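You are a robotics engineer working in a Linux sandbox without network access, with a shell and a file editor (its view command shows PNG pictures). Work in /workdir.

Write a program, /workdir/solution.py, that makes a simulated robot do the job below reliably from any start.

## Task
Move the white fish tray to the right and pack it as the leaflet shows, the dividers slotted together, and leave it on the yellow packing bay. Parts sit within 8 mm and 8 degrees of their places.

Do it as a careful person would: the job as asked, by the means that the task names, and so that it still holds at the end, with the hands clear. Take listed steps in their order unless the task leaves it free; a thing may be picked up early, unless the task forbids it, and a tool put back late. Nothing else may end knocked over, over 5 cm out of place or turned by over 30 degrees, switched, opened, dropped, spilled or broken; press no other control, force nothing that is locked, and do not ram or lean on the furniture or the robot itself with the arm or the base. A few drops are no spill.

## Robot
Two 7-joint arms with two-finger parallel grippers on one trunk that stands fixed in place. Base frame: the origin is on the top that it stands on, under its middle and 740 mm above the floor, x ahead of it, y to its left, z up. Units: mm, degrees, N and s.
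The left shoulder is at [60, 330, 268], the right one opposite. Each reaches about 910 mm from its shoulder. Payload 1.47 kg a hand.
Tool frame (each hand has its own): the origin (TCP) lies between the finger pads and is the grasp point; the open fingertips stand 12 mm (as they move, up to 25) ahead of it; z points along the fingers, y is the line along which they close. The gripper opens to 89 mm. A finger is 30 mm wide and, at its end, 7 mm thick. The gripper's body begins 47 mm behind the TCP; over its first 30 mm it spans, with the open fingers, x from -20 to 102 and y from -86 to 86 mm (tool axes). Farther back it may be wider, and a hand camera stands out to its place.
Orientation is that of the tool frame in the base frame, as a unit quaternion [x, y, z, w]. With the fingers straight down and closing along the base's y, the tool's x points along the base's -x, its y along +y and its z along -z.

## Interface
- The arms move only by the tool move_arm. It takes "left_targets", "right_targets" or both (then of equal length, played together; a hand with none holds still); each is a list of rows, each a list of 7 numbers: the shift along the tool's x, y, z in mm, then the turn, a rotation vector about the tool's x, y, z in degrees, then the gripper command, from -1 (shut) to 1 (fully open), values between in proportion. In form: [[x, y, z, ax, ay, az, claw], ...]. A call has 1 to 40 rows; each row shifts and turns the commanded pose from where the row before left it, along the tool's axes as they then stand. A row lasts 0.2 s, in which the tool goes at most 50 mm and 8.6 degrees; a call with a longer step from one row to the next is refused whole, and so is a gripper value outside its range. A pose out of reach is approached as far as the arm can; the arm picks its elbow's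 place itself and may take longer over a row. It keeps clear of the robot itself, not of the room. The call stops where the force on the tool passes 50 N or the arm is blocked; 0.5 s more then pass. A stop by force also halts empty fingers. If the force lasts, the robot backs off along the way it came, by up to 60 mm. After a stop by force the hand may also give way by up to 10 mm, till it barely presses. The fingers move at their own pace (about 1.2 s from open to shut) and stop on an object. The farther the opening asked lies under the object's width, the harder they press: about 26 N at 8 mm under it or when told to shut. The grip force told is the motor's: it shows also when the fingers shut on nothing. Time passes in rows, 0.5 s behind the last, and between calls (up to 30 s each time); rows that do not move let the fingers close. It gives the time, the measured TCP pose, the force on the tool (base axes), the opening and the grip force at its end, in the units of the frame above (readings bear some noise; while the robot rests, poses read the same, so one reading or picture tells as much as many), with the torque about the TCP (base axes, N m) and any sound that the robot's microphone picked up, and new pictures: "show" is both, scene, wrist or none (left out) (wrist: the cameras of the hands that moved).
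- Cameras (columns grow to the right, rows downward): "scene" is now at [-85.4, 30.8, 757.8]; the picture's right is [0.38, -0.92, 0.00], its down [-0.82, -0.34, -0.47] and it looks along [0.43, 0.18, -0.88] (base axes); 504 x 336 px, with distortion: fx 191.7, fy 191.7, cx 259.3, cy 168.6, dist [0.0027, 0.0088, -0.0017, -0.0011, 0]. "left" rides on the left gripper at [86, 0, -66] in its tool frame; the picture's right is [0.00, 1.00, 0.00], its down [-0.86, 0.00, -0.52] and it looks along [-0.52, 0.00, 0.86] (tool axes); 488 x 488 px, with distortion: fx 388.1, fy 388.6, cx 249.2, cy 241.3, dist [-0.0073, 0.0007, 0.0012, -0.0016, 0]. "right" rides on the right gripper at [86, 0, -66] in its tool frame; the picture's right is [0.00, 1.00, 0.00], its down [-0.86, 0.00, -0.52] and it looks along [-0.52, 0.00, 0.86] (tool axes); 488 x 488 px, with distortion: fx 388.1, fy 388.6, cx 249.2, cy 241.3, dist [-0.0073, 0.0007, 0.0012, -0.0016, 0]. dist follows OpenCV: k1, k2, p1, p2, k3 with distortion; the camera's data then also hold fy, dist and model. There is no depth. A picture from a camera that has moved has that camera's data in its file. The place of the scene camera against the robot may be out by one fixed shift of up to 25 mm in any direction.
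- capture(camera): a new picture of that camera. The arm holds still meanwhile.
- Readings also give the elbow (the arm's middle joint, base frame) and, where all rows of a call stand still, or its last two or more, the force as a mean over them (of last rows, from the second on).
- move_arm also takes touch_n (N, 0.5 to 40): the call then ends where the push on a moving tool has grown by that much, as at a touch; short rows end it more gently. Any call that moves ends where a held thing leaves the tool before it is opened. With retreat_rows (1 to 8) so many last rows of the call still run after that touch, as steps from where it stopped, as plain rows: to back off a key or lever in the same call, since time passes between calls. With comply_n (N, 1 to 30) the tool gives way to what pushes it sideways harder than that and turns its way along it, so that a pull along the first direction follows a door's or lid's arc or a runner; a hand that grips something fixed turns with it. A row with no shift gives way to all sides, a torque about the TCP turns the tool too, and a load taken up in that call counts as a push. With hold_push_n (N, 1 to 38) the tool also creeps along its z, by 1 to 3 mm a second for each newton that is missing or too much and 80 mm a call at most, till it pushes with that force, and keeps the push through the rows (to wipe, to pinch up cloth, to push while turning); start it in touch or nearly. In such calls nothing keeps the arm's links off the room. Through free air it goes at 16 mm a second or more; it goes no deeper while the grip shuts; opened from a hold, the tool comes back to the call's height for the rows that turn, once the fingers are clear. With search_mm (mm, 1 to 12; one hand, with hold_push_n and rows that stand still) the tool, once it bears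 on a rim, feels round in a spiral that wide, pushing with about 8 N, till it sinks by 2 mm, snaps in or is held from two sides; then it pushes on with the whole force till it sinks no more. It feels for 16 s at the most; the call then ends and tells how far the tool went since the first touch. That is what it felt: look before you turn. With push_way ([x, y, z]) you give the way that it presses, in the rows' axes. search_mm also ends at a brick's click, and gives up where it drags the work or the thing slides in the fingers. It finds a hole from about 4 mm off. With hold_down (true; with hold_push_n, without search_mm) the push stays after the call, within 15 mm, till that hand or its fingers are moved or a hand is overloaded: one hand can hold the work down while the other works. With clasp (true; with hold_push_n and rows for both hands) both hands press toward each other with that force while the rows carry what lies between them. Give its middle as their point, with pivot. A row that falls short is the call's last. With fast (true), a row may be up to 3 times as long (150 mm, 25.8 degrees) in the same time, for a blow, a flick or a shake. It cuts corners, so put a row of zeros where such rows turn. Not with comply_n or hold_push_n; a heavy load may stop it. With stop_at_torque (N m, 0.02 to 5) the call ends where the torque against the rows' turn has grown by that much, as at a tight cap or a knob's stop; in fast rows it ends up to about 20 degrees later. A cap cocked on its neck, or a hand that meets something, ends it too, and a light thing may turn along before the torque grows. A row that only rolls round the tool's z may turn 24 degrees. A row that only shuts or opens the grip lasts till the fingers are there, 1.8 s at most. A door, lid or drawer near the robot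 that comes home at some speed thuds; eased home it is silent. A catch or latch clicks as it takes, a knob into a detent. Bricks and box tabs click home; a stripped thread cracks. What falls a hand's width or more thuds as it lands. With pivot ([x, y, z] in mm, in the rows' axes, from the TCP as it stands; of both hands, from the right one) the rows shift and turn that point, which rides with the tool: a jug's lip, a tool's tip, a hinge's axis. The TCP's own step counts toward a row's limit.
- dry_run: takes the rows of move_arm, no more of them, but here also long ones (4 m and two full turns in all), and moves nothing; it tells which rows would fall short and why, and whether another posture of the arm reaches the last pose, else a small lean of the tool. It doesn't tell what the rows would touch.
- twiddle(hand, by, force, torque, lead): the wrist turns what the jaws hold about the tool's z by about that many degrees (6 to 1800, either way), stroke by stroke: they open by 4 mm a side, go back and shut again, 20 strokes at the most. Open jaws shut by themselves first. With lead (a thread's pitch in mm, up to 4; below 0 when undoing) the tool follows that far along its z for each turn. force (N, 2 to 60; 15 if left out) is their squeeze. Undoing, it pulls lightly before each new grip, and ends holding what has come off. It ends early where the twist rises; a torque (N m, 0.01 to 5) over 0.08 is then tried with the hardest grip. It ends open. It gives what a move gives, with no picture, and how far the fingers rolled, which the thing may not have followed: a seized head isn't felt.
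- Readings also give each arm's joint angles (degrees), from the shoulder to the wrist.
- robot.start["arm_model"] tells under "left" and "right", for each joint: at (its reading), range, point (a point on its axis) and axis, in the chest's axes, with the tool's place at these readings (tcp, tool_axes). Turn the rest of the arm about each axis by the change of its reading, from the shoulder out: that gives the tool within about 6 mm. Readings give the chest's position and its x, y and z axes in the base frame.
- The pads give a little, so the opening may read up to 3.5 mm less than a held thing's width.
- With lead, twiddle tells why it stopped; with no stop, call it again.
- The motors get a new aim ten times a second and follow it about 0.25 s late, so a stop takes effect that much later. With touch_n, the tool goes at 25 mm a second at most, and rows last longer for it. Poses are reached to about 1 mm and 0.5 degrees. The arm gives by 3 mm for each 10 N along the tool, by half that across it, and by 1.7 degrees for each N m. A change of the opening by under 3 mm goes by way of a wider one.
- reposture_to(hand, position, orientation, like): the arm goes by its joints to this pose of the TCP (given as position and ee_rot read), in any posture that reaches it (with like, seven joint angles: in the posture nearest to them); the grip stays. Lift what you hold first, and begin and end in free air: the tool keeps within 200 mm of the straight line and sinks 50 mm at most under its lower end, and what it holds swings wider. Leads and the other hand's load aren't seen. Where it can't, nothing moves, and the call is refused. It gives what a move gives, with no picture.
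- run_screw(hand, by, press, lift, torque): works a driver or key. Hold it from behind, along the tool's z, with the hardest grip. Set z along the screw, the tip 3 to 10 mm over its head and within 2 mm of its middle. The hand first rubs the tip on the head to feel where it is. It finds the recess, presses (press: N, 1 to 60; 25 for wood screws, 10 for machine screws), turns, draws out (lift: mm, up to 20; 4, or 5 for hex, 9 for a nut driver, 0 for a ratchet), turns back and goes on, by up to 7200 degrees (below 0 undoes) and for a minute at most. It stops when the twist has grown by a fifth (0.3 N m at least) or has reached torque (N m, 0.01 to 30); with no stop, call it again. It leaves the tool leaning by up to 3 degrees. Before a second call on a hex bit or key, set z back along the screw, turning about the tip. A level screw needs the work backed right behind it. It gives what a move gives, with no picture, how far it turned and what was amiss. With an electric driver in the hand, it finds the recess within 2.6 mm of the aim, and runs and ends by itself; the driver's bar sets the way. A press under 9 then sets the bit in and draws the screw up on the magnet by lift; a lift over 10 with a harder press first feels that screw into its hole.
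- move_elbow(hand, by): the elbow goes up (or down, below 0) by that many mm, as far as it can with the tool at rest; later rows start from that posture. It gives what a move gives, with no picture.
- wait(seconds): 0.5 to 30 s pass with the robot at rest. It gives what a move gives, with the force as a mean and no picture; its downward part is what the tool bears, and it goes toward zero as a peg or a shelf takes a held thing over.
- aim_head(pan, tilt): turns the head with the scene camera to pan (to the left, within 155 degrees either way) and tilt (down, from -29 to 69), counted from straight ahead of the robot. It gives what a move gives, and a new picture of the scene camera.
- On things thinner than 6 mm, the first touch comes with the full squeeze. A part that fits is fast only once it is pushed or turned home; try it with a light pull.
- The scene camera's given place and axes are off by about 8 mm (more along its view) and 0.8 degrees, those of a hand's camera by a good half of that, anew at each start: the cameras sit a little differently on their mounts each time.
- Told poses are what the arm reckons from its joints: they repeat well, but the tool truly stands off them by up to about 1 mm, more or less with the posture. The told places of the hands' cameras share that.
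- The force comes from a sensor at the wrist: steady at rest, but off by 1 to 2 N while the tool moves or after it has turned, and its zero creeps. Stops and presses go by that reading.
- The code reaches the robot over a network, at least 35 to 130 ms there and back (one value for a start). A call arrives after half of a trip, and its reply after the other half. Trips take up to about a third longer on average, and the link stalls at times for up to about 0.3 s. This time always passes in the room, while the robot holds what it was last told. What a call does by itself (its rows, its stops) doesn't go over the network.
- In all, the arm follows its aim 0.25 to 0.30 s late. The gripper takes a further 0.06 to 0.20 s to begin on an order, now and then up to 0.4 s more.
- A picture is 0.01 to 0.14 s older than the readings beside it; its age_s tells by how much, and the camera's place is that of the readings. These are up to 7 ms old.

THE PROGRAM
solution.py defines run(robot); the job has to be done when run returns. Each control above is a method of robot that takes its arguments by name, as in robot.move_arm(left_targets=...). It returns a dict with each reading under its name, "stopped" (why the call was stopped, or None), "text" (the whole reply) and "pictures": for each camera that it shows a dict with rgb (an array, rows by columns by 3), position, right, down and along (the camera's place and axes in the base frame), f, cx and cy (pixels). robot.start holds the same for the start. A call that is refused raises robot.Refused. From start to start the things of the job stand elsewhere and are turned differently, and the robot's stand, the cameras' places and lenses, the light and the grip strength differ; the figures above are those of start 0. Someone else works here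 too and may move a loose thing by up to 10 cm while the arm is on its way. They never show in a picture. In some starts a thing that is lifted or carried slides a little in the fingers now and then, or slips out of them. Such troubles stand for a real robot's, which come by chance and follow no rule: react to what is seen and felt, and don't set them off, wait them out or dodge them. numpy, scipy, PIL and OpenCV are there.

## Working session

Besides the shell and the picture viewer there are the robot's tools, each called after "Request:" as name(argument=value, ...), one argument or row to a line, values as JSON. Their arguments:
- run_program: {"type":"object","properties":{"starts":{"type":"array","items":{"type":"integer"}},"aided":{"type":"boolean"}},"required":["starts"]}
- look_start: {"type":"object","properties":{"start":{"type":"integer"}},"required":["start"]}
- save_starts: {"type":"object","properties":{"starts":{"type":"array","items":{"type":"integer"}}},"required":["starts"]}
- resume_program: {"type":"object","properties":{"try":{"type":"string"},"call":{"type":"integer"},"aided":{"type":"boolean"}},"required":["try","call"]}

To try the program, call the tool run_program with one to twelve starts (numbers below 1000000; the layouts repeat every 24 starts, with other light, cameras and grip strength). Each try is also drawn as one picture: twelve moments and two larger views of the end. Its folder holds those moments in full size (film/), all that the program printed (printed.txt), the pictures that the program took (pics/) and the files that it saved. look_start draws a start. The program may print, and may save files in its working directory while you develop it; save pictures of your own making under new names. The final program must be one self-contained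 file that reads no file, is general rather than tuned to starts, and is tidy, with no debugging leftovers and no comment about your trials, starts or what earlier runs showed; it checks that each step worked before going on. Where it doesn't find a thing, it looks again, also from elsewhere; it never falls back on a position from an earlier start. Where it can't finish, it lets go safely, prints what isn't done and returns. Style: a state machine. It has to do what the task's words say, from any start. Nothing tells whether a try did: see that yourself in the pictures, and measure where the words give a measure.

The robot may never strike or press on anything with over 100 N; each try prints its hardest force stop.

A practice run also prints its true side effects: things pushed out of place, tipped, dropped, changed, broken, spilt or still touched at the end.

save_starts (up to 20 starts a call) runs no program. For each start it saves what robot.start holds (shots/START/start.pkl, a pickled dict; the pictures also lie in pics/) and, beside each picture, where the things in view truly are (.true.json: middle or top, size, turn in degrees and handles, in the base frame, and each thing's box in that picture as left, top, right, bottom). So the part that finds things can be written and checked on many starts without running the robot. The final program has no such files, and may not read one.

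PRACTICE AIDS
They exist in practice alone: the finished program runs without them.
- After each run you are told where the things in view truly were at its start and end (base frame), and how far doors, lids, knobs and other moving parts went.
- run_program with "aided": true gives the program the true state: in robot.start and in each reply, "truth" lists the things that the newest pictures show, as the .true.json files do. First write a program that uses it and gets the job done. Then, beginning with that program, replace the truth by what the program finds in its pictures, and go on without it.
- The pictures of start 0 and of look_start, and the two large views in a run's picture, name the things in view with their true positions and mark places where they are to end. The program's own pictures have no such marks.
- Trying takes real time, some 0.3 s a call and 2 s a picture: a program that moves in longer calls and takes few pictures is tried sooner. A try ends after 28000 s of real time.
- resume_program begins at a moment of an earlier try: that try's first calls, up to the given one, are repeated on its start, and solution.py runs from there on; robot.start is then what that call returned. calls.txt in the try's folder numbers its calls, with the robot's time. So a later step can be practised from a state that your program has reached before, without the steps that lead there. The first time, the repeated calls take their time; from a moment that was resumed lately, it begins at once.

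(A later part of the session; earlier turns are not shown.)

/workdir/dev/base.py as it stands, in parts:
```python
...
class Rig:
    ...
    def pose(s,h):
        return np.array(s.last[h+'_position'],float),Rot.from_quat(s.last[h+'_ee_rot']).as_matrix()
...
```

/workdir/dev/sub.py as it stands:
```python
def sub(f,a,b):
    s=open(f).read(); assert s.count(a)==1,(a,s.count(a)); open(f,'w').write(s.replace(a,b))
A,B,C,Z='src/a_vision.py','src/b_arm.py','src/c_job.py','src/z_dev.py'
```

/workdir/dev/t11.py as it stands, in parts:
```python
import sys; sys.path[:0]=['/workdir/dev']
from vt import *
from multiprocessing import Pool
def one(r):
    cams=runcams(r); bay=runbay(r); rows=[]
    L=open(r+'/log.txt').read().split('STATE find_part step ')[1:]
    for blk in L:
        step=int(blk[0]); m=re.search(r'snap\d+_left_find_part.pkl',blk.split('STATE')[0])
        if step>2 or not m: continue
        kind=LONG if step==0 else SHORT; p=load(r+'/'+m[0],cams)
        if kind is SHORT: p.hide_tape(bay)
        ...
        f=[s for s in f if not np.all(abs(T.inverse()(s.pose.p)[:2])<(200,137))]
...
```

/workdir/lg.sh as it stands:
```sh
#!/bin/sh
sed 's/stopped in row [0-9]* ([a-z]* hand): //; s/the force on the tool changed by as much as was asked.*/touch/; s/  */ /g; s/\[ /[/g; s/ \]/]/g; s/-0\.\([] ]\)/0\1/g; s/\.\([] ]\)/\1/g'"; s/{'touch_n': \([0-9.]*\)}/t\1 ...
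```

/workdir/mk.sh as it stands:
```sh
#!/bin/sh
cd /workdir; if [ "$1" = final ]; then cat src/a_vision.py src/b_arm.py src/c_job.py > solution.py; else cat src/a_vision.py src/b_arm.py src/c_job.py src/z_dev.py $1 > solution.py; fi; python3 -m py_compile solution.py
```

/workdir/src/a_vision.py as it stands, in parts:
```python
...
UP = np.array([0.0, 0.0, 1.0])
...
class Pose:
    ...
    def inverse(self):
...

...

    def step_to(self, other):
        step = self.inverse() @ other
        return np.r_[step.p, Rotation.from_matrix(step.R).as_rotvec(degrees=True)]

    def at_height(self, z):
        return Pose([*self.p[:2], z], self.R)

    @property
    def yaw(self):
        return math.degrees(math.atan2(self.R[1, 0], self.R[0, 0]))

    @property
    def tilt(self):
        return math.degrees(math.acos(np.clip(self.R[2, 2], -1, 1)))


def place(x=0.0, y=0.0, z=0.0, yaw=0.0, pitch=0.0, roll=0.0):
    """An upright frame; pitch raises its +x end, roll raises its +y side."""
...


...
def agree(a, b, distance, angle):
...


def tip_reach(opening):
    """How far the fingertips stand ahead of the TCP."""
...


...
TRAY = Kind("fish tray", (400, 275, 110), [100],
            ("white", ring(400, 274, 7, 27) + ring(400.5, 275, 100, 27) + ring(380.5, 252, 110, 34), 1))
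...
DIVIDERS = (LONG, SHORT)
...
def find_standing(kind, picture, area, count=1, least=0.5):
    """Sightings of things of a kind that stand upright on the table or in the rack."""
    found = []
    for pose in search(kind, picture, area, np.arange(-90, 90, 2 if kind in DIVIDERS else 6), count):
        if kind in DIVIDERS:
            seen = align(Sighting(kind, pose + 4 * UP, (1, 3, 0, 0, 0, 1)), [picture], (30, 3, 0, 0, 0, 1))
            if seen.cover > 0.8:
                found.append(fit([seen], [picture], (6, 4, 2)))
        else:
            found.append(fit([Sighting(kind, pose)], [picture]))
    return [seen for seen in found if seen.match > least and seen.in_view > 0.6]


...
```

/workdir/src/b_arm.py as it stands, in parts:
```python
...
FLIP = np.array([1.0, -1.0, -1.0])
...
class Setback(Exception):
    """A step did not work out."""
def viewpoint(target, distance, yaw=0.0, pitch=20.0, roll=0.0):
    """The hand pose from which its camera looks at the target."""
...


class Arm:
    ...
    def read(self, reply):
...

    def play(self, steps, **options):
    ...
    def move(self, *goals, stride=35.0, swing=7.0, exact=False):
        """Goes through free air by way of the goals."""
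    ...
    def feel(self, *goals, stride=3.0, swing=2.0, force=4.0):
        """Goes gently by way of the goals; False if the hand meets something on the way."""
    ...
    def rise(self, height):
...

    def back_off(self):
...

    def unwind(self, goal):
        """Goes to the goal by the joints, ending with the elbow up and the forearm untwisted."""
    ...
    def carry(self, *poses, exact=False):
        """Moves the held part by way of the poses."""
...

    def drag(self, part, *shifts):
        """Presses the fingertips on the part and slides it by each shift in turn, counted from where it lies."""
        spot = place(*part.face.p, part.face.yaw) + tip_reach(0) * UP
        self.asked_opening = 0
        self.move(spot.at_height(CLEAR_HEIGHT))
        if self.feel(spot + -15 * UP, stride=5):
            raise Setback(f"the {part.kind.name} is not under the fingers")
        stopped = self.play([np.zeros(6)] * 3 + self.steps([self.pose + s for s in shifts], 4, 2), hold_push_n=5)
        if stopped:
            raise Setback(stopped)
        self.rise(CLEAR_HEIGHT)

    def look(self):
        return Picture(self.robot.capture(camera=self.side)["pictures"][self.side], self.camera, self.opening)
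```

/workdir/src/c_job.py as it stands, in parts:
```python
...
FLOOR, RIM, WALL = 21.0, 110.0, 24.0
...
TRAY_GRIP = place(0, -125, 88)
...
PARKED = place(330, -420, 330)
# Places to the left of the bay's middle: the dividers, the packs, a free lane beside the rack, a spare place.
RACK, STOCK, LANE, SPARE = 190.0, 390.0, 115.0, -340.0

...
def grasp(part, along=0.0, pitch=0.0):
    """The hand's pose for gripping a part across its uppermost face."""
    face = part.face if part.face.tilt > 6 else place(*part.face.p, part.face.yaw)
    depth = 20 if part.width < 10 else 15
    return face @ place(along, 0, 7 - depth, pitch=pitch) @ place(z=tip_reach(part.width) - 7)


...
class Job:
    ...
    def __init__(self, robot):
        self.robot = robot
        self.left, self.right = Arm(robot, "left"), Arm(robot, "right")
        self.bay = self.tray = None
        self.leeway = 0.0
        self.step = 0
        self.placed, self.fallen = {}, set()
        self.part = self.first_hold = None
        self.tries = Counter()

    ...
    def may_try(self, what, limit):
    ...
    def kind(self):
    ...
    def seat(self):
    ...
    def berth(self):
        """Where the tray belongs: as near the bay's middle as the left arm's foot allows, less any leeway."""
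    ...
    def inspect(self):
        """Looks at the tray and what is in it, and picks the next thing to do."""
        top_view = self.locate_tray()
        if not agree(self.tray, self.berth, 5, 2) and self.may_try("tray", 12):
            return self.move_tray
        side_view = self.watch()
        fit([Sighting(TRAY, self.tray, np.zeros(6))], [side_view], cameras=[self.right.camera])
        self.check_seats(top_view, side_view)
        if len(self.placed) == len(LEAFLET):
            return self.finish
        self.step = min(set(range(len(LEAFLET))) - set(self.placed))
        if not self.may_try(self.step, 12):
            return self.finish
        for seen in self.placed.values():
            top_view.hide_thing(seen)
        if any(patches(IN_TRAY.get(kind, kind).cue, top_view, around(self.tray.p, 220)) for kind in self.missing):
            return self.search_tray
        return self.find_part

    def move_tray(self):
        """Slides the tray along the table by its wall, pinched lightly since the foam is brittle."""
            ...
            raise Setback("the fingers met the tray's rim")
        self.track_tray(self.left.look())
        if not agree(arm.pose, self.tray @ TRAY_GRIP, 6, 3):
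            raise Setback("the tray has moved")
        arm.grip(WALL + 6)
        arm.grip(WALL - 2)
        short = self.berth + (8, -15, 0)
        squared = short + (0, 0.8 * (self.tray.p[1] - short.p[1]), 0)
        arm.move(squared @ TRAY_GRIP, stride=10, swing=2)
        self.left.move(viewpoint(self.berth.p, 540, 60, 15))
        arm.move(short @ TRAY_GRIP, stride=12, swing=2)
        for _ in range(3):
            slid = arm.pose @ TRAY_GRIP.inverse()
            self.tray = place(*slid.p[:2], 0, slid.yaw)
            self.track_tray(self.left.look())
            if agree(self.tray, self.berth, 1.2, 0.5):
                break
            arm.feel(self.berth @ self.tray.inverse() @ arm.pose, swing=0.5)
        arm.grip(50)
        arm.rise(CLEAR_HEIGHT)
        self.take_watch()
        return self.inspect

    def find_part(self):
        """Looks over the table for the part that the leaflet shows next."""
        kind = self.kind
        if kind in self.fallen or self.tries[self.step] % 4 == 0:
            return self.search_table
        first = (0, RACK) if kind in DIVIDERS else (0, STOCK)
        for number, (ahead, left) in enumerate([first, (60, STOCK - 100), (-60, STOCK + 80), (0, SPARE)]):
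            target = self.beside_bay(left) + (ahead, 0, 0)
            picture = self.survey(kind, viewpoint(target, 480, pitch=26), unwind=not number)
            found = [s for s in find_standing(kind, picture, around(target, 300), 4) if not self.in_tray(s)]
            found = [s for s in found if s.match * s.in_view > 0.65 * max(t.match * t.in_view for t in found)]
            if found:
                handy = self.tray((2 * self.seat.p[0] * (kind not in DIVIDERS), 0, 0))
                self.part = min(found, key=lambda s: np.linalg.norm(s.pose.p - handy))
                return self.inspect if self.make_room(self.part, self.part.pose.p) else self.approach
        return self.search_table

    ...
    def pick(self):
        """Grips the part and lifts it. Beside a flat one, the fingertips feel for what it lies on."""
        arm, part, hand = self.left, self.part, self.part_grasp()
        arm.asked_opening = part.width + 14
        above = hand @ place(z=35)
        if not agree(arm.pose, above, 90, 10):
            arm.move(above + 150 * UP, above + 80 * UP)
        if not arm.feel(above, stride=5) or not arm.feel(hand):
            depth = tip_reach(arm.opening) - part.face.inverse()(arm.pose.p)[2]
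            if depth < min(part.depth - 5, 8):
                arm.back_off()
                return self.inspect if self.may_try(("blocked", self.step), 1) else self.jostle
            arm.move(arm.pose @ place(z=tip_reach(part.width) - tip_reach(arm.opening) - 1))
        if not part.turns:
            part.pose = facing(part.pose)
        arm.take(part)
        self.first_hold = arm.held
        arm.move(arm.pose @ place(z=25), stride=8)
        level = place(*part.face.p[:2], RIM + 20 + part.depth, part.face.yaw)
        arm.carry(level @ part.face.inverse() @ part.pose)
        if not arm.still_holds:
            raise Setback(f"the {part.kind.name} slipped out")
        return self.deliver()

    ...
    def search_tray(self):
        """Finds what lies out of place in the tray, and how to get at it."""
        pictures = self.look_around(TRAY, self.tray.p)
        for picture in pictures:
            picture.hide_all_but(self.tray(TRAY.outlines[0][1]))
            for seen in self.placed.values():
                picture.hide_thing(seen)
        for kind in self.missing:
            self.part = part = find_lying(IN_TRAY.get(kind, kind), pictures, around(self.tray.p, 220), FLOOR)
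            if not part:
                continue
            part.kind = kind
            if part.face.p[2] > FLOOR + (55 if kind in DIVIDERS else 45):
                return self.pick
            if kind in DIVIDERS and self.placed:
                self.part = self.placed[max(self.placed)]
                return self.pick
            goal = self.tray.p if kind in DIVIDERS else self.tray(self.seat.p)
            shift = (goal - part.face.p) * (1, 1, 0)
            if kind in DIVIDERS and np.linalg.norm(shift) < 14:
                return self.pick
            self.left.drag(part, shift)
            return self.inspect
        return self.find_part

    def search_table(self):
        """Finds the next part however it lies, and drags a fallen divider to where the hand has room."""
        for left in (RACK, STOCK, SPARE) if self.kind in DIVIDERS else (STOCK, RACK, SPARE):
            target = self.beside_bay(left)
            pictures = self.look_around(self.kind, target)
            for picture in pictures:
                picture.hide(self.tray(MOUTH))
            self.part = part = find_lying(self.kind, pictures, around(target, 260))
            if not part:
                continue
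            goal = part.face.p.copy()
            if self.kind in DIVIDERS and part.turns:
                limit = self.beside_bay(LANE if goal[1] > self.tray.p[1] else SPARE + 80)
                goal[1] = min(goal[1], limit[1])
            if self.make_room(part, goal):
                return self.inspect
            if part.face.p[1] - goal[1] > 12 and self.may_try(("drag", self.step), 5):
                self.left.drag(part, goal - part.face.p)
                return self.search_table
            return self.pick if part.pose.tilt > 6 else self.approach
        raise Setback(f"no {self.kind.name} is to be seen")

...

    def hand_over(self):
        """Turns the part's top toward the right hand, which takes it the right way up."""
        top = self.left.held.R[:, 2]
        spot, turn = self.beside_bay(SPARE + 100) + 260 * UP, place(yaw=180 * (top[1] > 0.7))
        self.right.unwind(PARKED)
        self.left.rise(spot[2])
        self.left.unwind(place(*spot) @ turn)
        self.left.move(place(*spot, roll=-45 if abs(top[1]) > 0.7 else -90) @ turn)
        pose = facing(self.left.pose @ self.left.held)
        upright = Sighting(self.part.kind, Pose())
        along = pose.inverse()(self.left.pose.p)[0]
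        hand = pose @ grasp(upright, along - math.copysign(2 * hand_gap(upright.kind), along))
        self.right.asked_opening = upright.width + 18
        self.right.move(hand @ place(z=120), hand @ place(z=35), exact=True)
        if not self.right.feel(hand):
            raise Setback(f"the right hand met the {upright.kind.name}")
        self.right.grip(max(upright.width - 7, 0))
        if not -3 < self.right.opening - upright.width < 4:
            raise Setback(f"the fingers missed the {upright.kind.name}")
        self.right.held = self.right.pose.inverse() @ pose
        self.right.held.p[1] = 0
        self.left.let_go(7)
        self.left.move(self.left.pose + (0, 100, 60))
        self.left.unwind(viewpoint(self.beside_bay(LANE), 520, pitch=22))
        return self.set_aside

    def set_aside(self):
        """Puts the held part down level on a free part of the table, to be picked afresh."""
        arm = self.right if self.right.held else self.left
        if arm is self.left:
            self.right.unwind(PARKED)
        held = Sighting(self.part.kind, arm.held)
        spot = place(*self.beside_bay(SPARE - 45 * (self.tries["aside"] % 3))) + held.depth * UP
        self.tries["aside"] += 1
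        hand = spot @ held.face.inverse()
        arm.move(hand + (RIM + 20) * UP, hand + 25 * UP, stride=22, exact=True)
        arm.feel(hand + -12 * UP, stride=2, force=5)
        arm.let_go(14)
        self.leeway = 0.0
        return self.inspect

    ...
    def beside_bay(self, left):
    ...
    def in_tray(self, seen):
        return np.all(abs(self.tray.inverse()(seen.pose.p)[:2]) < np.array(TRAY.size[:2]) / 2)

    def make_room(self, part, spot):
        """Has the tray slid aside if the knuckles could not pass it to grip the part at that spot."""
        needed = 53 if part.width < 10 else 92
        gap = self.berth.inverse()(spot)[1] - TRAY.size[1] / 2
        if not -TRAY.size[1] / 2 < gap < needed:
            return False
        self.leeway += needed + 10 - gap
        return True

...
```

```bash
cd /workdir && python3 - <<'E'
import sys; sys.path[:0]=['dev']
from sub import *
s=open(B).read(); a=s.index('    def drag('); b=s.index('    def look(')
open(B,'w').write(s[:a]+'''    def drag(self, tips, *shifts):
        """Sets the shut fingertips down at that pose and, pressing lightly, slides them to each shift from there."""
        hand = tips @ place(z=tip_reach(0))
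        self.asked_opening = 0
        self.move(hand @ place(z=220), hand @ place(z=130))
        self.feel(hand @ place(z=-15), stride=5)
        steps = [np.zeros(6)] * 3 + self.steps([self.pose + shift for shift in shifts], 2, 2)
        self.play(steps, hold_push_n=4, push_way=(-self.pose.R[2] * FLIP).tolist(), touch_n=15)
        self.back_off()

'''+s[b:])
sub(C,"""            goal = self.tray.p if kind in DIVIDERS else self.tray(self.seat.p)
            shift = (goal - part.face.p) * (1, 1, 0)
            if kind in DIVIDERS and np.linalg.norm(shift) < 14:
                return self.pick
            self.left.drag(part, shift)
""","""            goal = self.tray.p if kind in DIVIDERS else self.tray(self.seat.p)
            shift = (goal - part.face.p) * (1, 1, 0)
            if kind in DIVIDERS and abs(shift[1]) < 18:
                return self.pick
            self.left.drag(part.face.level, shift)
""")
s=open(C).read(); a=s.index('            goal = part.face.p.copy()'); b=s.index('    def hand_over(')
open(C,'w').write(s[:a]+'''            if self.make_room(part, part.face.p):
                return self.inspect
            if part.pose.tilt < 6:
                return self.approach
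            propped = part.width > 10 and abs(part.face.R[2, 1]) > 0.2 and part.face.p[2] < 28
            return self.jostle if propped else self.pick
        raise Setback(f"no {self.kind.name} is to be seen")

    def jostle(self):
        """Makes room for the fingers: slides a pack to and fro, rakes a divider down from what it leans on."""
        part, face = self.part, self.part.face
        if part.kind not in DIVIDERS:
            across = face.level.R @ (0, 16, 0)
            self.left.drag(face.level, across, -across, 0 * across)
            return self.inspect
        free = self.tray.p if self.in_tray(part) else self.beside_bay(LANE if face.p[1] > self.tray.p[1] else SPARE)
        side = np.sign(face.R[2, 1] * (1 if part.turns % 2 else -1) if face.tilt > 10 else face.p[1] - free[1])
        shift = face.level.R @ (0, -side * (35 if self.in_tray(part) else 65), 0)
        if not self.make_room(part, face.p + shift):
            edge = face((0, side * part.width / 2, 0))
            self.left.drag(place(*edge, face.yaw, roll=20 * side) @ place(y=11 * side), shift)
        return self.inspect

'''+s[b:])
sub(C,'''"""Finds the next part however it lies, and drags a fallen divider to where the hand has room."""''','''"""Finds the next part on the table, however it lies."""''')
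sub(C,"""        spot, turn = self.beside_bay(SPARE + 100) + 260 * UP, place(yaw=180 * (top[1] > 0.7))
        self.right.unwind(PARKED)
        self.left.rise(spot[2])
        self.left.unwind(place(*spot) @ turn)
        self.left.move(place(*spot, roll=-45 if abs(top[1]) > 0.7 else -90) @ turn)
""","""        spot = place(*self.beside_bay(SPARE + 100) + 260 * UP, yaw=18)
        turn = place(yaw=-90 * (top[1] > 0.7))
        self.right.unwind(PARKED)
        self.left.move(spot.at_height(self.left.pose.p[2]), spot @ turn, spot @ turn @ turn,
                       spot @ place(roll=-45 if abs(top[1]) > 0.7 else -90) @ turn @ turn, stride=20, swing=5)
""")
sub(A,"""    @property
    def yaw(self):""","""    @property
    def level(self):
        return place(*self.p, self.yaw)

    @property
    def yaw(self):""")
sub(C,"face = part.face if part.face.tilt > 6 else place(*part.face.p, part.face.yaw)","face = part.face if part.face.tilt > 6 else part.face.level")
sub(C,"""        level = place(*part.face.p[:2], RIM + 20 + part.depth, part.face.yaw)
        arm.carry(level @ part.face.inverse() @ part.pose)""","""        arm.carry(part.face.level.at_height(RIM + 20 + part.depth) @ part.face.inverse() @ part.pose)""")
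sub(C,"""            slid = arm.pose @ TRAY_GRIP.inverse()
            self.tray = place(*slid.p[:2], 0, slid.yaw)
""","""            self.tray = (arm.pose @ TRAY_GRIP.inverse()).level.at_height(0)
""")
sub(C,"""        arm.move(squared @ TRAY_GRIP, stride=10, swing=2)
        self.left.move(viewpoint(self.berth.p, 540, 60, 15))
        arm.move(short @ TRAY_GRIP, stride=12, swing=2)""","""        pace = 3 if self.placed else 10
        arm.move(squared @ TRAY_GRIP, stride=pace, swing=pace / 5)
        self.left.move(viewpoint(self.berth.p, 540, 60, 15))
        arm.move(short @ TRAY_GRIP, stride=pace)""")
sub(C,"if not self.may_try(self.step, 12):","if not self.may_try(self.step, 15):")
E
python3 dev/t11.py | grep -v -e 015_start5 -e '\[ *-\?[5-8]\.'; python3 dev/mkdrop.py 2:0:120 7:0:190 12:1:120 13:2:130 15:1:170 16:2:210 0:2:390 10:2:390
```

```text
COUNT runs/016_start12 snap019_left_find_part.pkl 1 2
COUNT runs/016_start9 snap014_left_find_part.pkl 2 1
runs/016_start9 snap014_left_find_part.pkl [46.31  0.57  4.    0.31] 0.870109 0.7751479289940828
COUNT runs/018_start113 snap024_left_find_part.pkl 0 1
0 42 [0.87 0.98 0.98 0.98 0.98 0.98] 0.6325301204819277 [46.31  2.37  4.    0.72]
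1 79 [0.94 0.95 0.96 0.96 0.97 0.97] 0.5181818181818182 [999. 999. 999. 999.]
2 36 [0.96 0.97 0.97 0.97 0.98 0.98] 0.6306306306306306 [ 38.63 232.    21.    89.82]
```

Request:
run_program(
  starts=[2,7,12,13,15,16,0,10],
  aided=true,
)

```text
start 2: the program ran to its end; ended at 154 s after 81 calls; force stops 0; side effects: none; picture: runs/021_start2/film.png
truly, at the start (base frame, mm): yellow packing bay top [365.0, 225.0, 0.0], turned 90.0 degrees; white fish tray middle [290.0, -37.0, 55.0], turned 163.0 degrees; long divider middle [380.0, 395.0, 35.0], turned -179.0 degrees; short divider middle [385.0, 455.0, 41.0], turned -180.0 degrees; short divider middle [385.0, 489.0, 41.0], turned -180.0 degrees; salmon portion middle [533.0, 555.0, 15.0], turned -178.0 degrees; cod portion middle [374.0, 650.0, 15.0], turned 179.0 degrees; small ice pack middle [508.0, 693.0, 12.0], turned 162.0 degrees; salmon portion middle [254.0, 562.0, 15.0], turned -175.0 degrees; cod portion middle [381.0, 563.0, 15.0], turned 177.0 degrees; small ice pack middle [257.0, 685.0, 12.0], turned 178.0 degrees; leaflet middle [69.0, 607.0, 133.0], turned 86.0 degrees
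truly, at the end (base frame, mm): yellow packing bay top [365.0, 225.0, 0.0], turned 90.0 degrees; white fish tray middle [365.0, 195.0, 55.0], turned -180.0 degrees; long divider middle [366.0, 193.0, 56.0], turned -180.0 degrees; short divider middle [385.0, 455.0, 41.0], turned -180.0 degrees; short divider middle [385.0, 489.0, 41.0], turned -180.0 degrees; salmon portion middle [533.0, 555.0, 15.0], turned -178.0 degrees; cod portion middle [374.0, 650.0, 15.0], turned 179.0 degrees; small ice pack middle [508.0, 693.0, 12.0], turned 162.0 degrees; salmon portion middle [254.0, 562.0, 15.0], turned -175.0 degrees; cod portion middle [381.0, 563.0, 15.0], turned 177.0 degrees; small ice pack middle [257.0, 685.0, 12.0], turned 178.0 degrees
Not done: the tray is not on the packing bay

start 7: the program ran to its end; ended at 705 s after 374 calls; force stops 0; side effects: none; picture: runs/021_start7/film.png
truly, at the start (base frame, mm): yellow packing bay top [365.0, 275.0, 0.0], turned 90.0 degrees; white fish tray middle [289.0, 11.0, 55.0], turned 165.0 degrees; long divider middle [385.0, 471.0, 41.0], turned -180.0 degrees; short divider middle [385.0, 505.0, 41.0], turned -180.0 degrees; short divider middle [385.0, 539.0, 41.0], turned -180.0 degrees; salmon portion middle [525.0, 617.0, 15.0], turned 177.0 degrees; cod portion middle [377.0, 738.0, 15.0], turned 150.0 degrees; small ice pack middle [532.0, 721.0, 12.0], turned -178.0 degrees; salmon portion middle [256.0, 612.0, 15.0], turned 175.0 degrees; cod portion middle [406.0, 614.0, 15.0], turned -176.0 degrees; small ice pack middle [238.0, 701.0, 12.0], turned -167.0 degrees; leaflet middle [56.0, 628.0, 133.0], turned 92.0 degrees
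truly, at the end (base frame, mm): yellow packing bay top [365.0, 275.0, 0.0], turned 90.0 degrees; white fish tray middle [366.0, 277.0, 55.0], turned -180.0 degrees; long divider middle [366.0, 276.0, 56.0], turned -179.0 degrees; short divider middle [385.0, 507.0, 41.0], turned -180.0 degrees; short divider middle [385.0, 539.0, 41.0], turned -180.0 degrees; salmon portion middle [525.0, 617.0, 15.0], turned 177.0 degrees; cod portion middle [377.0, 738.0, 15.0], turned 150.0 degrees; small ice pack middle [532.0, 721.0, 12.0], turned -178.0 degrees; salmon portion middle [256.0, 612.0, 15.0], turned 175.0 degrees; cod portion middle [406.0, 614.0, 15.0], turned -176.0 degrees; small ice pack middle [238.0, 701.0, 12.0], turned -167.0 degrees

start 12: the program ran to its end; ended at 572 s after 292 calls; force stops 0; side effects: none; picture: runs/021_start12/film.png
truly, at the start (base frame, mm): yellow packing bay top [315.0, 275.0, 0.0], turned 90.0 degrees; white fish tray middle [293.0, -19.0, 55.0], turned -169.0 degrees; long divider middle [335.0, 471.0, 41.0], turned -180.0 degrees; short divider middle [335.0, 505.0, 41.0], turned -180.0 degrees; short divider middle [335.0, 539.0, 41.0], turned -180.0 degrees; salmon portion middle [466.0, 613.0, 15.0], turned -175.0 degrees; cod portion middle [343.0, 712.0, 15.0], turned -176.0 degrees; small ice pack middle [481.0, 733.0, 12.0], turned 176.0 degrees; salmon portion middle [197.0, 598.0, 15.0], turned -172.0 degrees; cod portion middle [326.0, 625.0, 15.0], turned -176.0 degrees; small ice pack middle [197.0, 708.0, 12.0], turned -173.0 degrees; leaflet middle [17.0, 610.0, 133.0], turned 93.0 degrees
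truly, at the end (base frame, mm): yellow packing bay top [315.0, 275.0, 0.0], turned 90.0 degrees; white fish tray middle [342.0, 278.0, 55.0], turned 180.0 degrees; long divider middle [343.0, 279.0, 56.0], turned -180.0 degrees; short divider middle [401.0, 279.0, 56.0], turned -90.0 degrees; short divider middle [285.0, 278.0, 56.0], turned -90.0 degrees; salmon portion middle [482.0, 663.0, 15.0], turned 144.0 degrees; cod portion middle [346.0, 748.0, 15.0], turned 177.0 degrees; small ice pack middle [483.0, 738.0, 12.0], turned 172.0 degrees; salmon portion middle [177.0, 641.0, 15.0], turned -135.0 degrees; cod portion middle [329.0, 687.0, 15.0], turned 177.0 degrees; small ice pack middle [192.0, 723.0, 12.0], turned -174.0 degrees

start 13: the program ran to its end; ended at 431 s after 237 calls; force stops 0; side effects: none; picture: runs/021_start13/film.png
truly, at the start (base frame, mm): yellow packing bay top [315.0, 275.0, 0.0], turned 90.0 degrees; white fish tray middle [306.0, 72.0, 55.0], turned 178.0 degrees; long divider middle [335.0, 471.0, 41.0], turned -180.0 degrees; short divider middle [335.0, 505.0, 41.0], turned -180.0 degrees; short divider middle [335.0, 539.0, 41.0], turned -180.0 degrees; salmon portion middle [464.0, 610.0, 15.0], turned 173.0 degrees; cod portion middle [316.0, 701.0, 15.0], turned -180.0 degrees; small ice pack middle [468.0, 725.0, 12.0], turned 154.0 degrees; salmon portion middle [194.0, 608.0, 15.0], turned -168.0 degrees; cod portion middle [346.0, 602.0, 15.0], turned -179.0 degrees; small ice pack middle [200.0, 715.0, 12.0], turned -180.0 degrees; leaflet middle [-9.0, 652.0, 133.0], turned 94.0 degrees
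truly, at the end (base frame, mm): yellow packing bay top [315.0, 275.0, 0.0], turned 90.0 degrees; white fish tray middle [341.0, 277.0, 55.0], turned 180.0 degrees; long divider middle [343.0, 276.0, 56.0], turned 180.0 degrees; short divider middle [401.0, 276.0, 56.0], turned -90.0 degrees; short divider middle [284.0, 276.0, 56.0], turned -90.0 degrees; salmon portion middle [464.0, 610.0, 15.0], turned 173.0 degrees; cod portion middle [316.0, 701.0, 15.0], turned -180.0 degrees; small ice pack middle [468.0, 725.0, 12.0], turned 154.0 degrees; salmon portion middle [194.0, 608.0, 15.0], turned -168.0 degrees; cod portion middle [346.0, 602.0, 15.0], turned -179.0 degrees; small ice pack middle [200.0, 715.0, 12.0], turned -180.0 degrees

start 15: the program ran to its end; ended at 812 s after 421 calls; force stops 0; side effects: none; picture: runs/021_start15/film.png
truly, at the start (base frame, mm): yellow packing bay top [315.0, 275.0, 0.0], turned 90.0 degrees; white fish tray middle [302.0, 22.0, 55.0], turned 178.0 degrees; long divider middle [335.0, 471.0, 41.0], turned -180.0 degrees; short divider middle [335.0, 505.0, 41.0], turned -180.0 degrees; short divider middle [335.0, 539.0, 41.0], turned -180.0 degrees; salmon portion middle [477.0, 612.0, 15.0], turned -170.0 degrees; cod portion middle [331.0, 736.0, 15.0], turned 171.0 degrees; small ice pack middle [480.0, 722.0, 12.0], turned 165.0 degrees; salmon portion middle [207.0, 612.0, 15.0], turned 178.0 degrees; cod portion middle [331.0, 629.0, 15.0], turned -179.0 degrees; small ice pack middle [211.0, 707.0, 12.0], turned 178.0 degrees; leaflet middle [12.0, 647.0, 133.0], turned 83.0 degrees
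truly, at the end (base frame, mm): yellow packing bay top [315.0, 275.0, 0.0], turned 90.0 degrees; white fish tray middle [341.0, 186.0, 55.0], turned 180.0 degrees; long divider middle [341.0, 187.0, 56.0], turned 180.0 degrees; short divider middle [345.0, 424.0, 2.0], turned -180.0 degrees; short divider middle [399.0, 187.0, 56.0], turned -90.0 degrees; salmon portion middle [477.0, 612.0, 15.0], turned -170.0 degrees; cod portion middle [331.0, 736.0, 15.0], turned 171.0 degrees; small ice pack middle [480.0, 722.0, 12.0], turned 165.0 degrees; salmon portion middle [207.0, 612.0, 15.0], turned 178.0 degrees; cod portion middle [331.0, 629.0, 15.0], turned -179.0 degrees; small ice pack middle [211.0, 707.0, 12.0], turned 178.0 degrees
Not done: the tray is not on the packing bay

start 16: the program ran to its end; ended at 708 s after 417 calls; force stops 0; side effects: none; picture: runs/021_start16/film.png
truly, at the start (base frame, mm): yellow packing bay top [365.0, 275.0, 0.0], turned 90.0 degrees; white fish tray middle [318.0, -27.0, 55.0], turned 159.0 degrees; long divider middle [385.0, 471.0, 41.0], turned -180.0 degrees; short divider middle [385.0, 505.0, 41.0], turned -180.0 degrees; short divider middle [385.0, 539.0, 41.0], turned -180.0 degrees; salmon portion middle [528.0, 616.0, 15.0], turned -180.0 degrees; cod portion middle [393.0, 700.0, 15.0], turned -178.0 degrees; small ice pack middle [519.0, 726.0, 12.0], turned 174.0 degrees; salmon portion middle [229.0, 600.0, 15.0], turned -171.0 degrees; cod portion middle [376.0, 622.0, 15.0], turned -176.0 degrees; small ice pack middle [210.0, 696.0, 12.0], turned 174.0 degrees; leaflet middle [33.0, 662.0, 133.0], turned 88.0 degrees
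truly, at the end (base frame, mm): yellow packing bay top [365.0, 275.0, 0.0], turned 90.0 degrees; white fish tray middle [366.0, 229.0, 55.0], turned -180.0 degrees; long divider middle [366.0, 229.0, 56.0], turned 180.0 degrees; short divider middle [425.0, 229.0, 56.0], turned -90.0 degrees; short divider middle [380.0, 427.0, 35.0], turned 180.0 degrees; salmon portion middle [528.0, 616.0, 15.0], turned -180.0 degrees; cod portion middle [393.0, 700.0, 15.0], turned -178.0 degrees; small ice pack middle [519.0, 726.0, 12.0], turned 174.0 degrees; salmon portion middle [229.0, 600.0, 15.0], turned -171.0 degrees; cod portion middle [376.0, 622.0, 15.0], turned -176.0 degrees; small ice pack middle [210.0, 696.0, 12.0], turned 174.0 degrees
Not done: the tray is not on the packing bay

start 0: the program ran to its end; ended at 1278 s after 692 calls; force stops 1, the hardest at 50 N; side effects: none; picture: runs/021_start0/film.png
truly, at the start (base frame, mm): yellow packing bay top [315.0, 275.0, 0.0], turned 90.0 degrees; white fish tray middle [318.0, -71.0, 55.0], turned -171.0 degrees; long divider middle [336.0, 452.0, 35.0], turned -177.0 degrees; short divider middle [335.0, 505.0, 41.0], turned -180.0 degrees; short divider middle [335.0, 539.0, 41.0], turned -180.0 degrees; salmon portion middle [475.0, 602.0, 15.0], turned 172.0 degrees; cod portion middle [322.0, 745.0, 15.0], turned -171.0 degrees; small ice pack middle [459.0, 733.0, 12.0], turned 160.0 degrees; cod portion middle [340.0, 609.0, 15.0], turned -168.0 degrees
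truly, at the end (base frame, mm): yellow packing bay top [315.0, 275.0, 0.0], turned 90.0 degrees; white fish tray middle [479.0, -45.0, 53.0], turned -176.0 degrees; long divider middle [472.0, 35.0, 55.0], turned -176.0 degrees; short divider middle [358.0, 117.0, 2.0], turned 4.0 degrees; short divider middle [467.0, -85.0, 22.0], turned -176.0 degrees; salmon portion middle [475.0, 602.0, 15.0], turned 172.0 degrees; cod portion middle [322.0, 745.0, 15.0], turned -171.0 degrees; small ice pack middle [459.0, 733.0, 12.0], turned 160.0 degrees; salmon portion middle [177.0, 612.0, 15.0], turned -178.0 degrees; cod portion middle [340.0, 609.0, 15.0], turned -168.0 degrees; small ice pack middle [184.0, 740.0, 12.0], turned -176.0 degrees
Not done: the tray is not on the packing bay

start 10: the program ran to its end; ended at 741 s after 360 calls; force stops 0; side effects: none; picture: runs/021_start10/film.png
truly, at the start (base frame, mm): yellow packing bay top [365.0, 275.0, 0.0], turned 90.0 degrees; white fish tray middle [332.0, 53.0, 55.0], turned -164.0 degrees; long divider middle [380.0, 450.0, 35.0], turned 176.0 degrees; short divider middle [385.0, 505.0, 41.0], turned -180.0 degrees; short divider middle [385.0, 539.0, 41.0], turned -180.0 degrees; salmon portion middle [517.0, 596.0, 15.0], turned 168.0 degrees; cod portion middle [374.0, 697.0, 15.0], turned -173.0 degrees; small ice pack middle [525.0, 715.0, 12.0], turned 161.0 degrees; salmon portion middle [259.0, 600.0, 15.0], turned -172.0 degrees; cod portion middle [383.0, 613.0, 15.0], turned -180.0 degrees; small ice pack middle [250.0, 695.0, 12.0], turned -177.0 degrees; leaflet middle [84.0, 658.0, 133.0], turned 91.0 degrees
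truly, at the end (base frame, mm): yellow packing bay top [365.0, 275.0, 0.0], turned 90.0 degrees; white fish tray middle [365.0, 275.0, 55.0], turned 180.0 degrees; long divider middle [364.0, 275.0, 56.0], turned 179.0 degrees; short divider middle [305.0, 276.0, 56.0], turned -90.0 degrees; short divider middle [423.0, 274.0, 56.0], turned 90.0 degrees; salmon portion middle [517.0, 596.0, 15.0], turned 168.0 degrees; cod portion middle [374.0, 697.0, 15.0], turned -173.0 degrees; small ice pack middle [525.0, 715.0, 12.0], turned 161.0 degrees; salmon portion middle [259.0, 600.0, 15.0], turned -172.0 degrees; cod portion middle [383.0, 613.0, 15.0], turned -180.0 degrees; small ice pack middle [250.0, 695.0, 12.0], turned -177.0 degrees
```

```bash
cd /workdir && cat > dev/seq.sh <<'E'
#!/bin/sh
# very short: acting states, setbacks and truths of things out of their usual places
/workdir/lg.sh $1 | awk '/FORCED|SETBACK/{f=1} !f{next} /^STATE (inspect|recover|find_part|search)/{next} /^STATE/{printf "%s%s ",$2,$4} /SETBACK/{printf "<%s> ",substr($0,9,45)} /Error/{print} /TRUE (short|long|salmon|cod|small)/{ if ($0 !~ / (5[5-9]|1[56][0-9]) -?[0-9]+ [0-5]\]/) {s=$0; sub(/.*\[/,"[",s); printf "%s%s ",substr($2,1,2),s}}' | cut -c1-${2:-1500}; echo
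E
chmod +x dev/seq.sh; for s in 7 12 15 16 0 10; do echo == $s; dev/seq.sh 021_start$s; done; ./lg.sh 021_start15 | sed 's/ j \[[^]]*\]//' | awk '/STATE jostle/{c++; n=0} (c==1||c==2)&&n++<8' | cut -c1-150
```

```text
== 7
<the held thing left the tool (forced)> lo[384 436 29 0 37] move_tray0 lo[384 435 28 0 41] pick0 pick0 jostle0 lo[384 424 2 0 90] sh[385 507 41 0 5] move_tray0 pick0 <the fingers missed the long divider> pick0 <the fingers missed the long divider> pick0 <the fingers missed the long divider> pick0 jostle0 move_tray0 pick0 <the fingers missed the long divider> pick0 jostle0 lo[385 371 2 0 90] pick0 hand_over0 set_aside0 lo[365 -65 35 0 0] move_tray0 approach0 pick0 slot_in0 finish1 

== 12
<the held thing left the tool (forced)> sh[335 503 41 0 5] sh[334 552 28 1 41] pick1 pick1 jostle1 sh[332 629 3 -3 92] sa[482 663 15 -36 0] co[345 746 15 -3 0] sm[483 738 12 -8 0] sa[177 641 15 45 0] co[327 691 15 -3 0] sm[192 723 12 6 0] approach1 pick1 slot_in1 pick2 pick2 jostle2 sh[330 602 2 -3 90] co[346 748 15 -3 0] co[329 687 15 -3 0] pick2 hand_over2 set_aside2 sh[341 -63 35 0 0] approach2 pick2 <the short divider slipped out> <the held thing left the tool; the commanded p> sh[397 -63 35 -1 0] approach2 pick2 slot_in2 finish3 

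== 15
<the held thing left the tool (forced)> sh[345 428 33 0 21] approach1 pick1 slot_in1 move_tray2 sh[345 424 2 0 90] move_tray2 sh[345 424 2 0 90] pick2 <the fingers missed the short divider> pick2 <the fingers missed the short divider> pick2 <the fingers missed the short divider> pick2 <the fingers missed the short divider> pick2 <the fingers missed the short divider> pick2 <the fingers missed the short divider> pick2 <the fingers missed the short divider> pick2 pick2 <the fingers missed the short divider> pick2 <the fingers missed the short divider> pick2 <the fingers missed the short divider> pick2 <the fingers missed the short divider> pick2 <the fingers missed the short divider> finish2 

== 16
<the held thing left the tool (forced)> sh[380 427 35 0 0] move_tray2 approach2 <the short divider is not where it was> approach2 <the short divider is not where it was> approach2 <the short divider is not where it was> approach2 <the short divider is not where it was> approach2 <the short divider is not where it was> approach2 <the short divider is not where it was> approach2 <the short divider is not where it was> approach2 <the short divider is not where it was> approach2 <the short divider is not where it was> approach2 <the short divider is not where it was> approach2 <the short divider is not where it was> approach2 <the short divider is not where it was> approach2 <the short divider is not where it was> finish2 

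== 0
<the held thing left the tool (forced)> sh[322 224 63 10 87] pick2 pick2 jostle2 move_tray2 sh[328 8 63 10 87] sh[320 24 63 10 87] pick2 jostle2 move_tray2 sh[325 -191 63 10 87] sh[318 -175 63 10 87] pick2 jostle2 move_tray2 <the left arm does not reach its goal> sh[325 -218 62 10 87] move_tray2 <the left arm does not reach its goal> sh[326 -251 62 10 87] move_tray2 <the left arm does not reach its goal> sh[325 -278 62 10 87] move_tray2 <the left arm does not reach its goal> move_tray2 <the left arm does not reach its goal> move_tray2 <the left arm does not reach its goal> move_tray2 <the left arm does not reach its goal> move_tray2 <the left arm does not reach its goal> pick2 jostle2 pick2 jostle2 sh[299 -281 59 10 87] pick2 jostle2 sh[278 -275 23 6 90] pick2 set_aside2 sh[349 -66 35 0 0] sh[279 -285 23 5 90] pick1 set_aside1 <the force on the tool passed its limit at 50 > set_aside1 sh[317 -263 22 1 90] sh[335 -250 22 1 90] sh[349 -66 35 0 0] sh[349 -21 2 1 90] sh[351 -237 22 1 90] sh[350 -15 2 1 90] sh[366 -224 22 1 90] sh[351 -1 2 2 90] sh[380 -210 22 2 90] sh[352 11 2 2 90] sh[392 -197 22 2 90] sh[353 25 2 2 90] sh[403 -183 22 2 90] sh[354 38 2 2 90] sh[415 -169 22 2 90] sh[355 51 2 2 90] sh[425 -156 22 2 90] sh[356 65 2 3 90] sh[434 -141 22 3 90] sh[356 76 2 3 90] sh[443 -129 22 3 90] sh[357 89 2 3 90] sh[450 -116 22 3 90] sh[357 104 2 4 90] sh[459 -99 22 4 90] sh[358 117 2 4 90] sh[467 -85 22 4 90] finish0 

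== 10
<the held thing left the tool (forced)> sh[326 242 73 30 71] pick2 set_aside2 sh[363 -66 35 0 0] sh[302 315 23 0 90] pick1 set_aside1 lo[361 -112 35 0 0] sh[363 278 23 0 90] pick0 hand_over0 set_aside0 sh[361 -156 35 0 0] sh[363 -66 35 0 0] approach0 pick0 slot_in0 approach1 pick1 slot_in1 approach2 pick2 slot_in2 finish3 
```

```bash
cd /workdir && python3 - <<'E'
import sys; sys.path[:0]=['dev']
from sub import *
sub(A,"if seen.cover > 0.8:","if seen.cover > 0.9:")
sub(C,"        self.part = self.first_hold = None","        self.part = self.first_hold = self.missed = None")
sub(C,"""        arm.asked_opening = part.width + 14
        above = hand @ place(z=35)
""","""        if self.missed and agree(self.missed, part.face, 5, 10):
            self.missed = None
            return self.jostle
        self.missed = part.face
        arm.asked_opening = part.width + 14
        above = hand @ place(z=35)
""")
sub(C,"""                return self.inspect if self.may_try(("blocked", self.step), 1) else self.jostle
""","""                raise Setback(f"the fingers have no room beside the {part.kind.name}")
""")
sub(C,"""                arm.back_off()
                raise""","""                raise""")
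sub(C,"        self.first_hold = arm.held\n","        self.first_hold, self.missed = arm.held, None\n")
s=open(C).read(); a=s.index('            if part.face.p[2] > FLOOR + (55'); b=s.index('        return self.find_part\n\n    def search_table')
open(C,'w').write(s[:a]+'''            if part.face.p[2] + abs(part.face.R[2, 0]) * kind.size[0] / 2 > FLOOR + 50:
                return self.pick
            if kind in DIVIDERS and self.placed:
                self.part, self.missed = self.placed[max(self.placed)], None
                return self.pick
            offset = part.face.p - self.tray.p
            if kind in DIVIDERS and abs(offset[1]) < 18:
                return self.pick
            goal = self.tray.p if kind in DIVIDERS else self.tray(self.seat.p)
            self.left.drag(place(*part.face.p, roll=0.4 * offset[1]), (goal - part.face.p) * (1, 1, 0))
            return self.inspect
'''+s[b:])
sub(C,"""            if part.pose.tilt < 6:
                return self.approach
""","")
s=open(C).read(); a=s.index('        free = self.tray.p if self.in_tray'); b=s.index('    def hand_over(')
open(C,'w').write(s[:a]+'''        outward = np.sign(face.p[1] - self.tray.p[1])
        beyond_rack = face.p[1] > self.beside_bay(RACK + 45)[1]
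        if abs(face.R[2, 1]) > 0.2:
            side = np.sign(face.R[2, 1] if part.turns % 2 else -face.R[2, 1])
        else:
            side = -1 if beyond_rack else outward
        shift = face.level.R @ (0, -side * (30 if beyond_rack or self.in_tray(part) else 65), 0)
        if not self.make_room(part, face.p + shift):
            edge = face((0, side * part.width / 2, 0))
            self.left.drag(place(*edge, face.yaw, roll=20 * side) @ place(y=11 * side), shift)
        return self.inspect

'''+s[b:])
sub(C,"if not -TRAY.size[1] / 2 < gap < needed:","if self.tray and self.in_tray(part) or not -TRAY.size[1] / 2 < gap < needed:")
sub(C,"""# Places to the left of the bay's middle: the dividers, the packs, a free lane beside the rack, a spare place.
RACK, STOCK, LANE, SPARE = 190.0, 390.0, 115.0, -340.0""","""# Where to look, to the left of the bay's middle: the dividers' rack, the packs, and the place that the tray came from.
RACK, STOCK, SPARE = 230.0, 390.0, -340.0""")
sub(C,"first = (0, RACK) if kind in DIVIDERS else (0, STOCK)","first = (0, RACK - 40) if kind in DIVIDERS else (0, STOCK)")
sub(C,"self.left.unwind(viewpoint(self.beside_bay(LANE), 520, pitch=22))","self.left.unwind(viewpoint(self.beside_bay(RACK / 2), 520, pitch=22))")
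sub(C,"""        arm.move(hand + (RIM + 20) * UP, hand + 25 * UP, stride=22, exact=True)
        arm.feel(hand + -12 * UP, stride=2, force=5)""","""        arm.move(hand + (RIM + 20) * UP, hand + 75 * UP, stride=22, exact=True)
        arm.feel(hand + -12 * UP, stride=2, force=5)""")
sub(C,"        return np.all(abs(self.tray.inverse()(seen.pose.p)[:2]) < np.array(TRAY.size[:2]) / 2)","        return np.all(abs((self.tray.inverse() @ seen.pose @ seen.kind.middle).p[:2]) < np.array(TRAY.size[:2]) / 2)")
E
python3 dev/mkdrop.py 15:1:170 0:2:390 1:3:290 3:3:350 5:3:400 6:5:240 8:5:300 11:7:270 14:3:330 17:4:480
```

```text
(no output)
```

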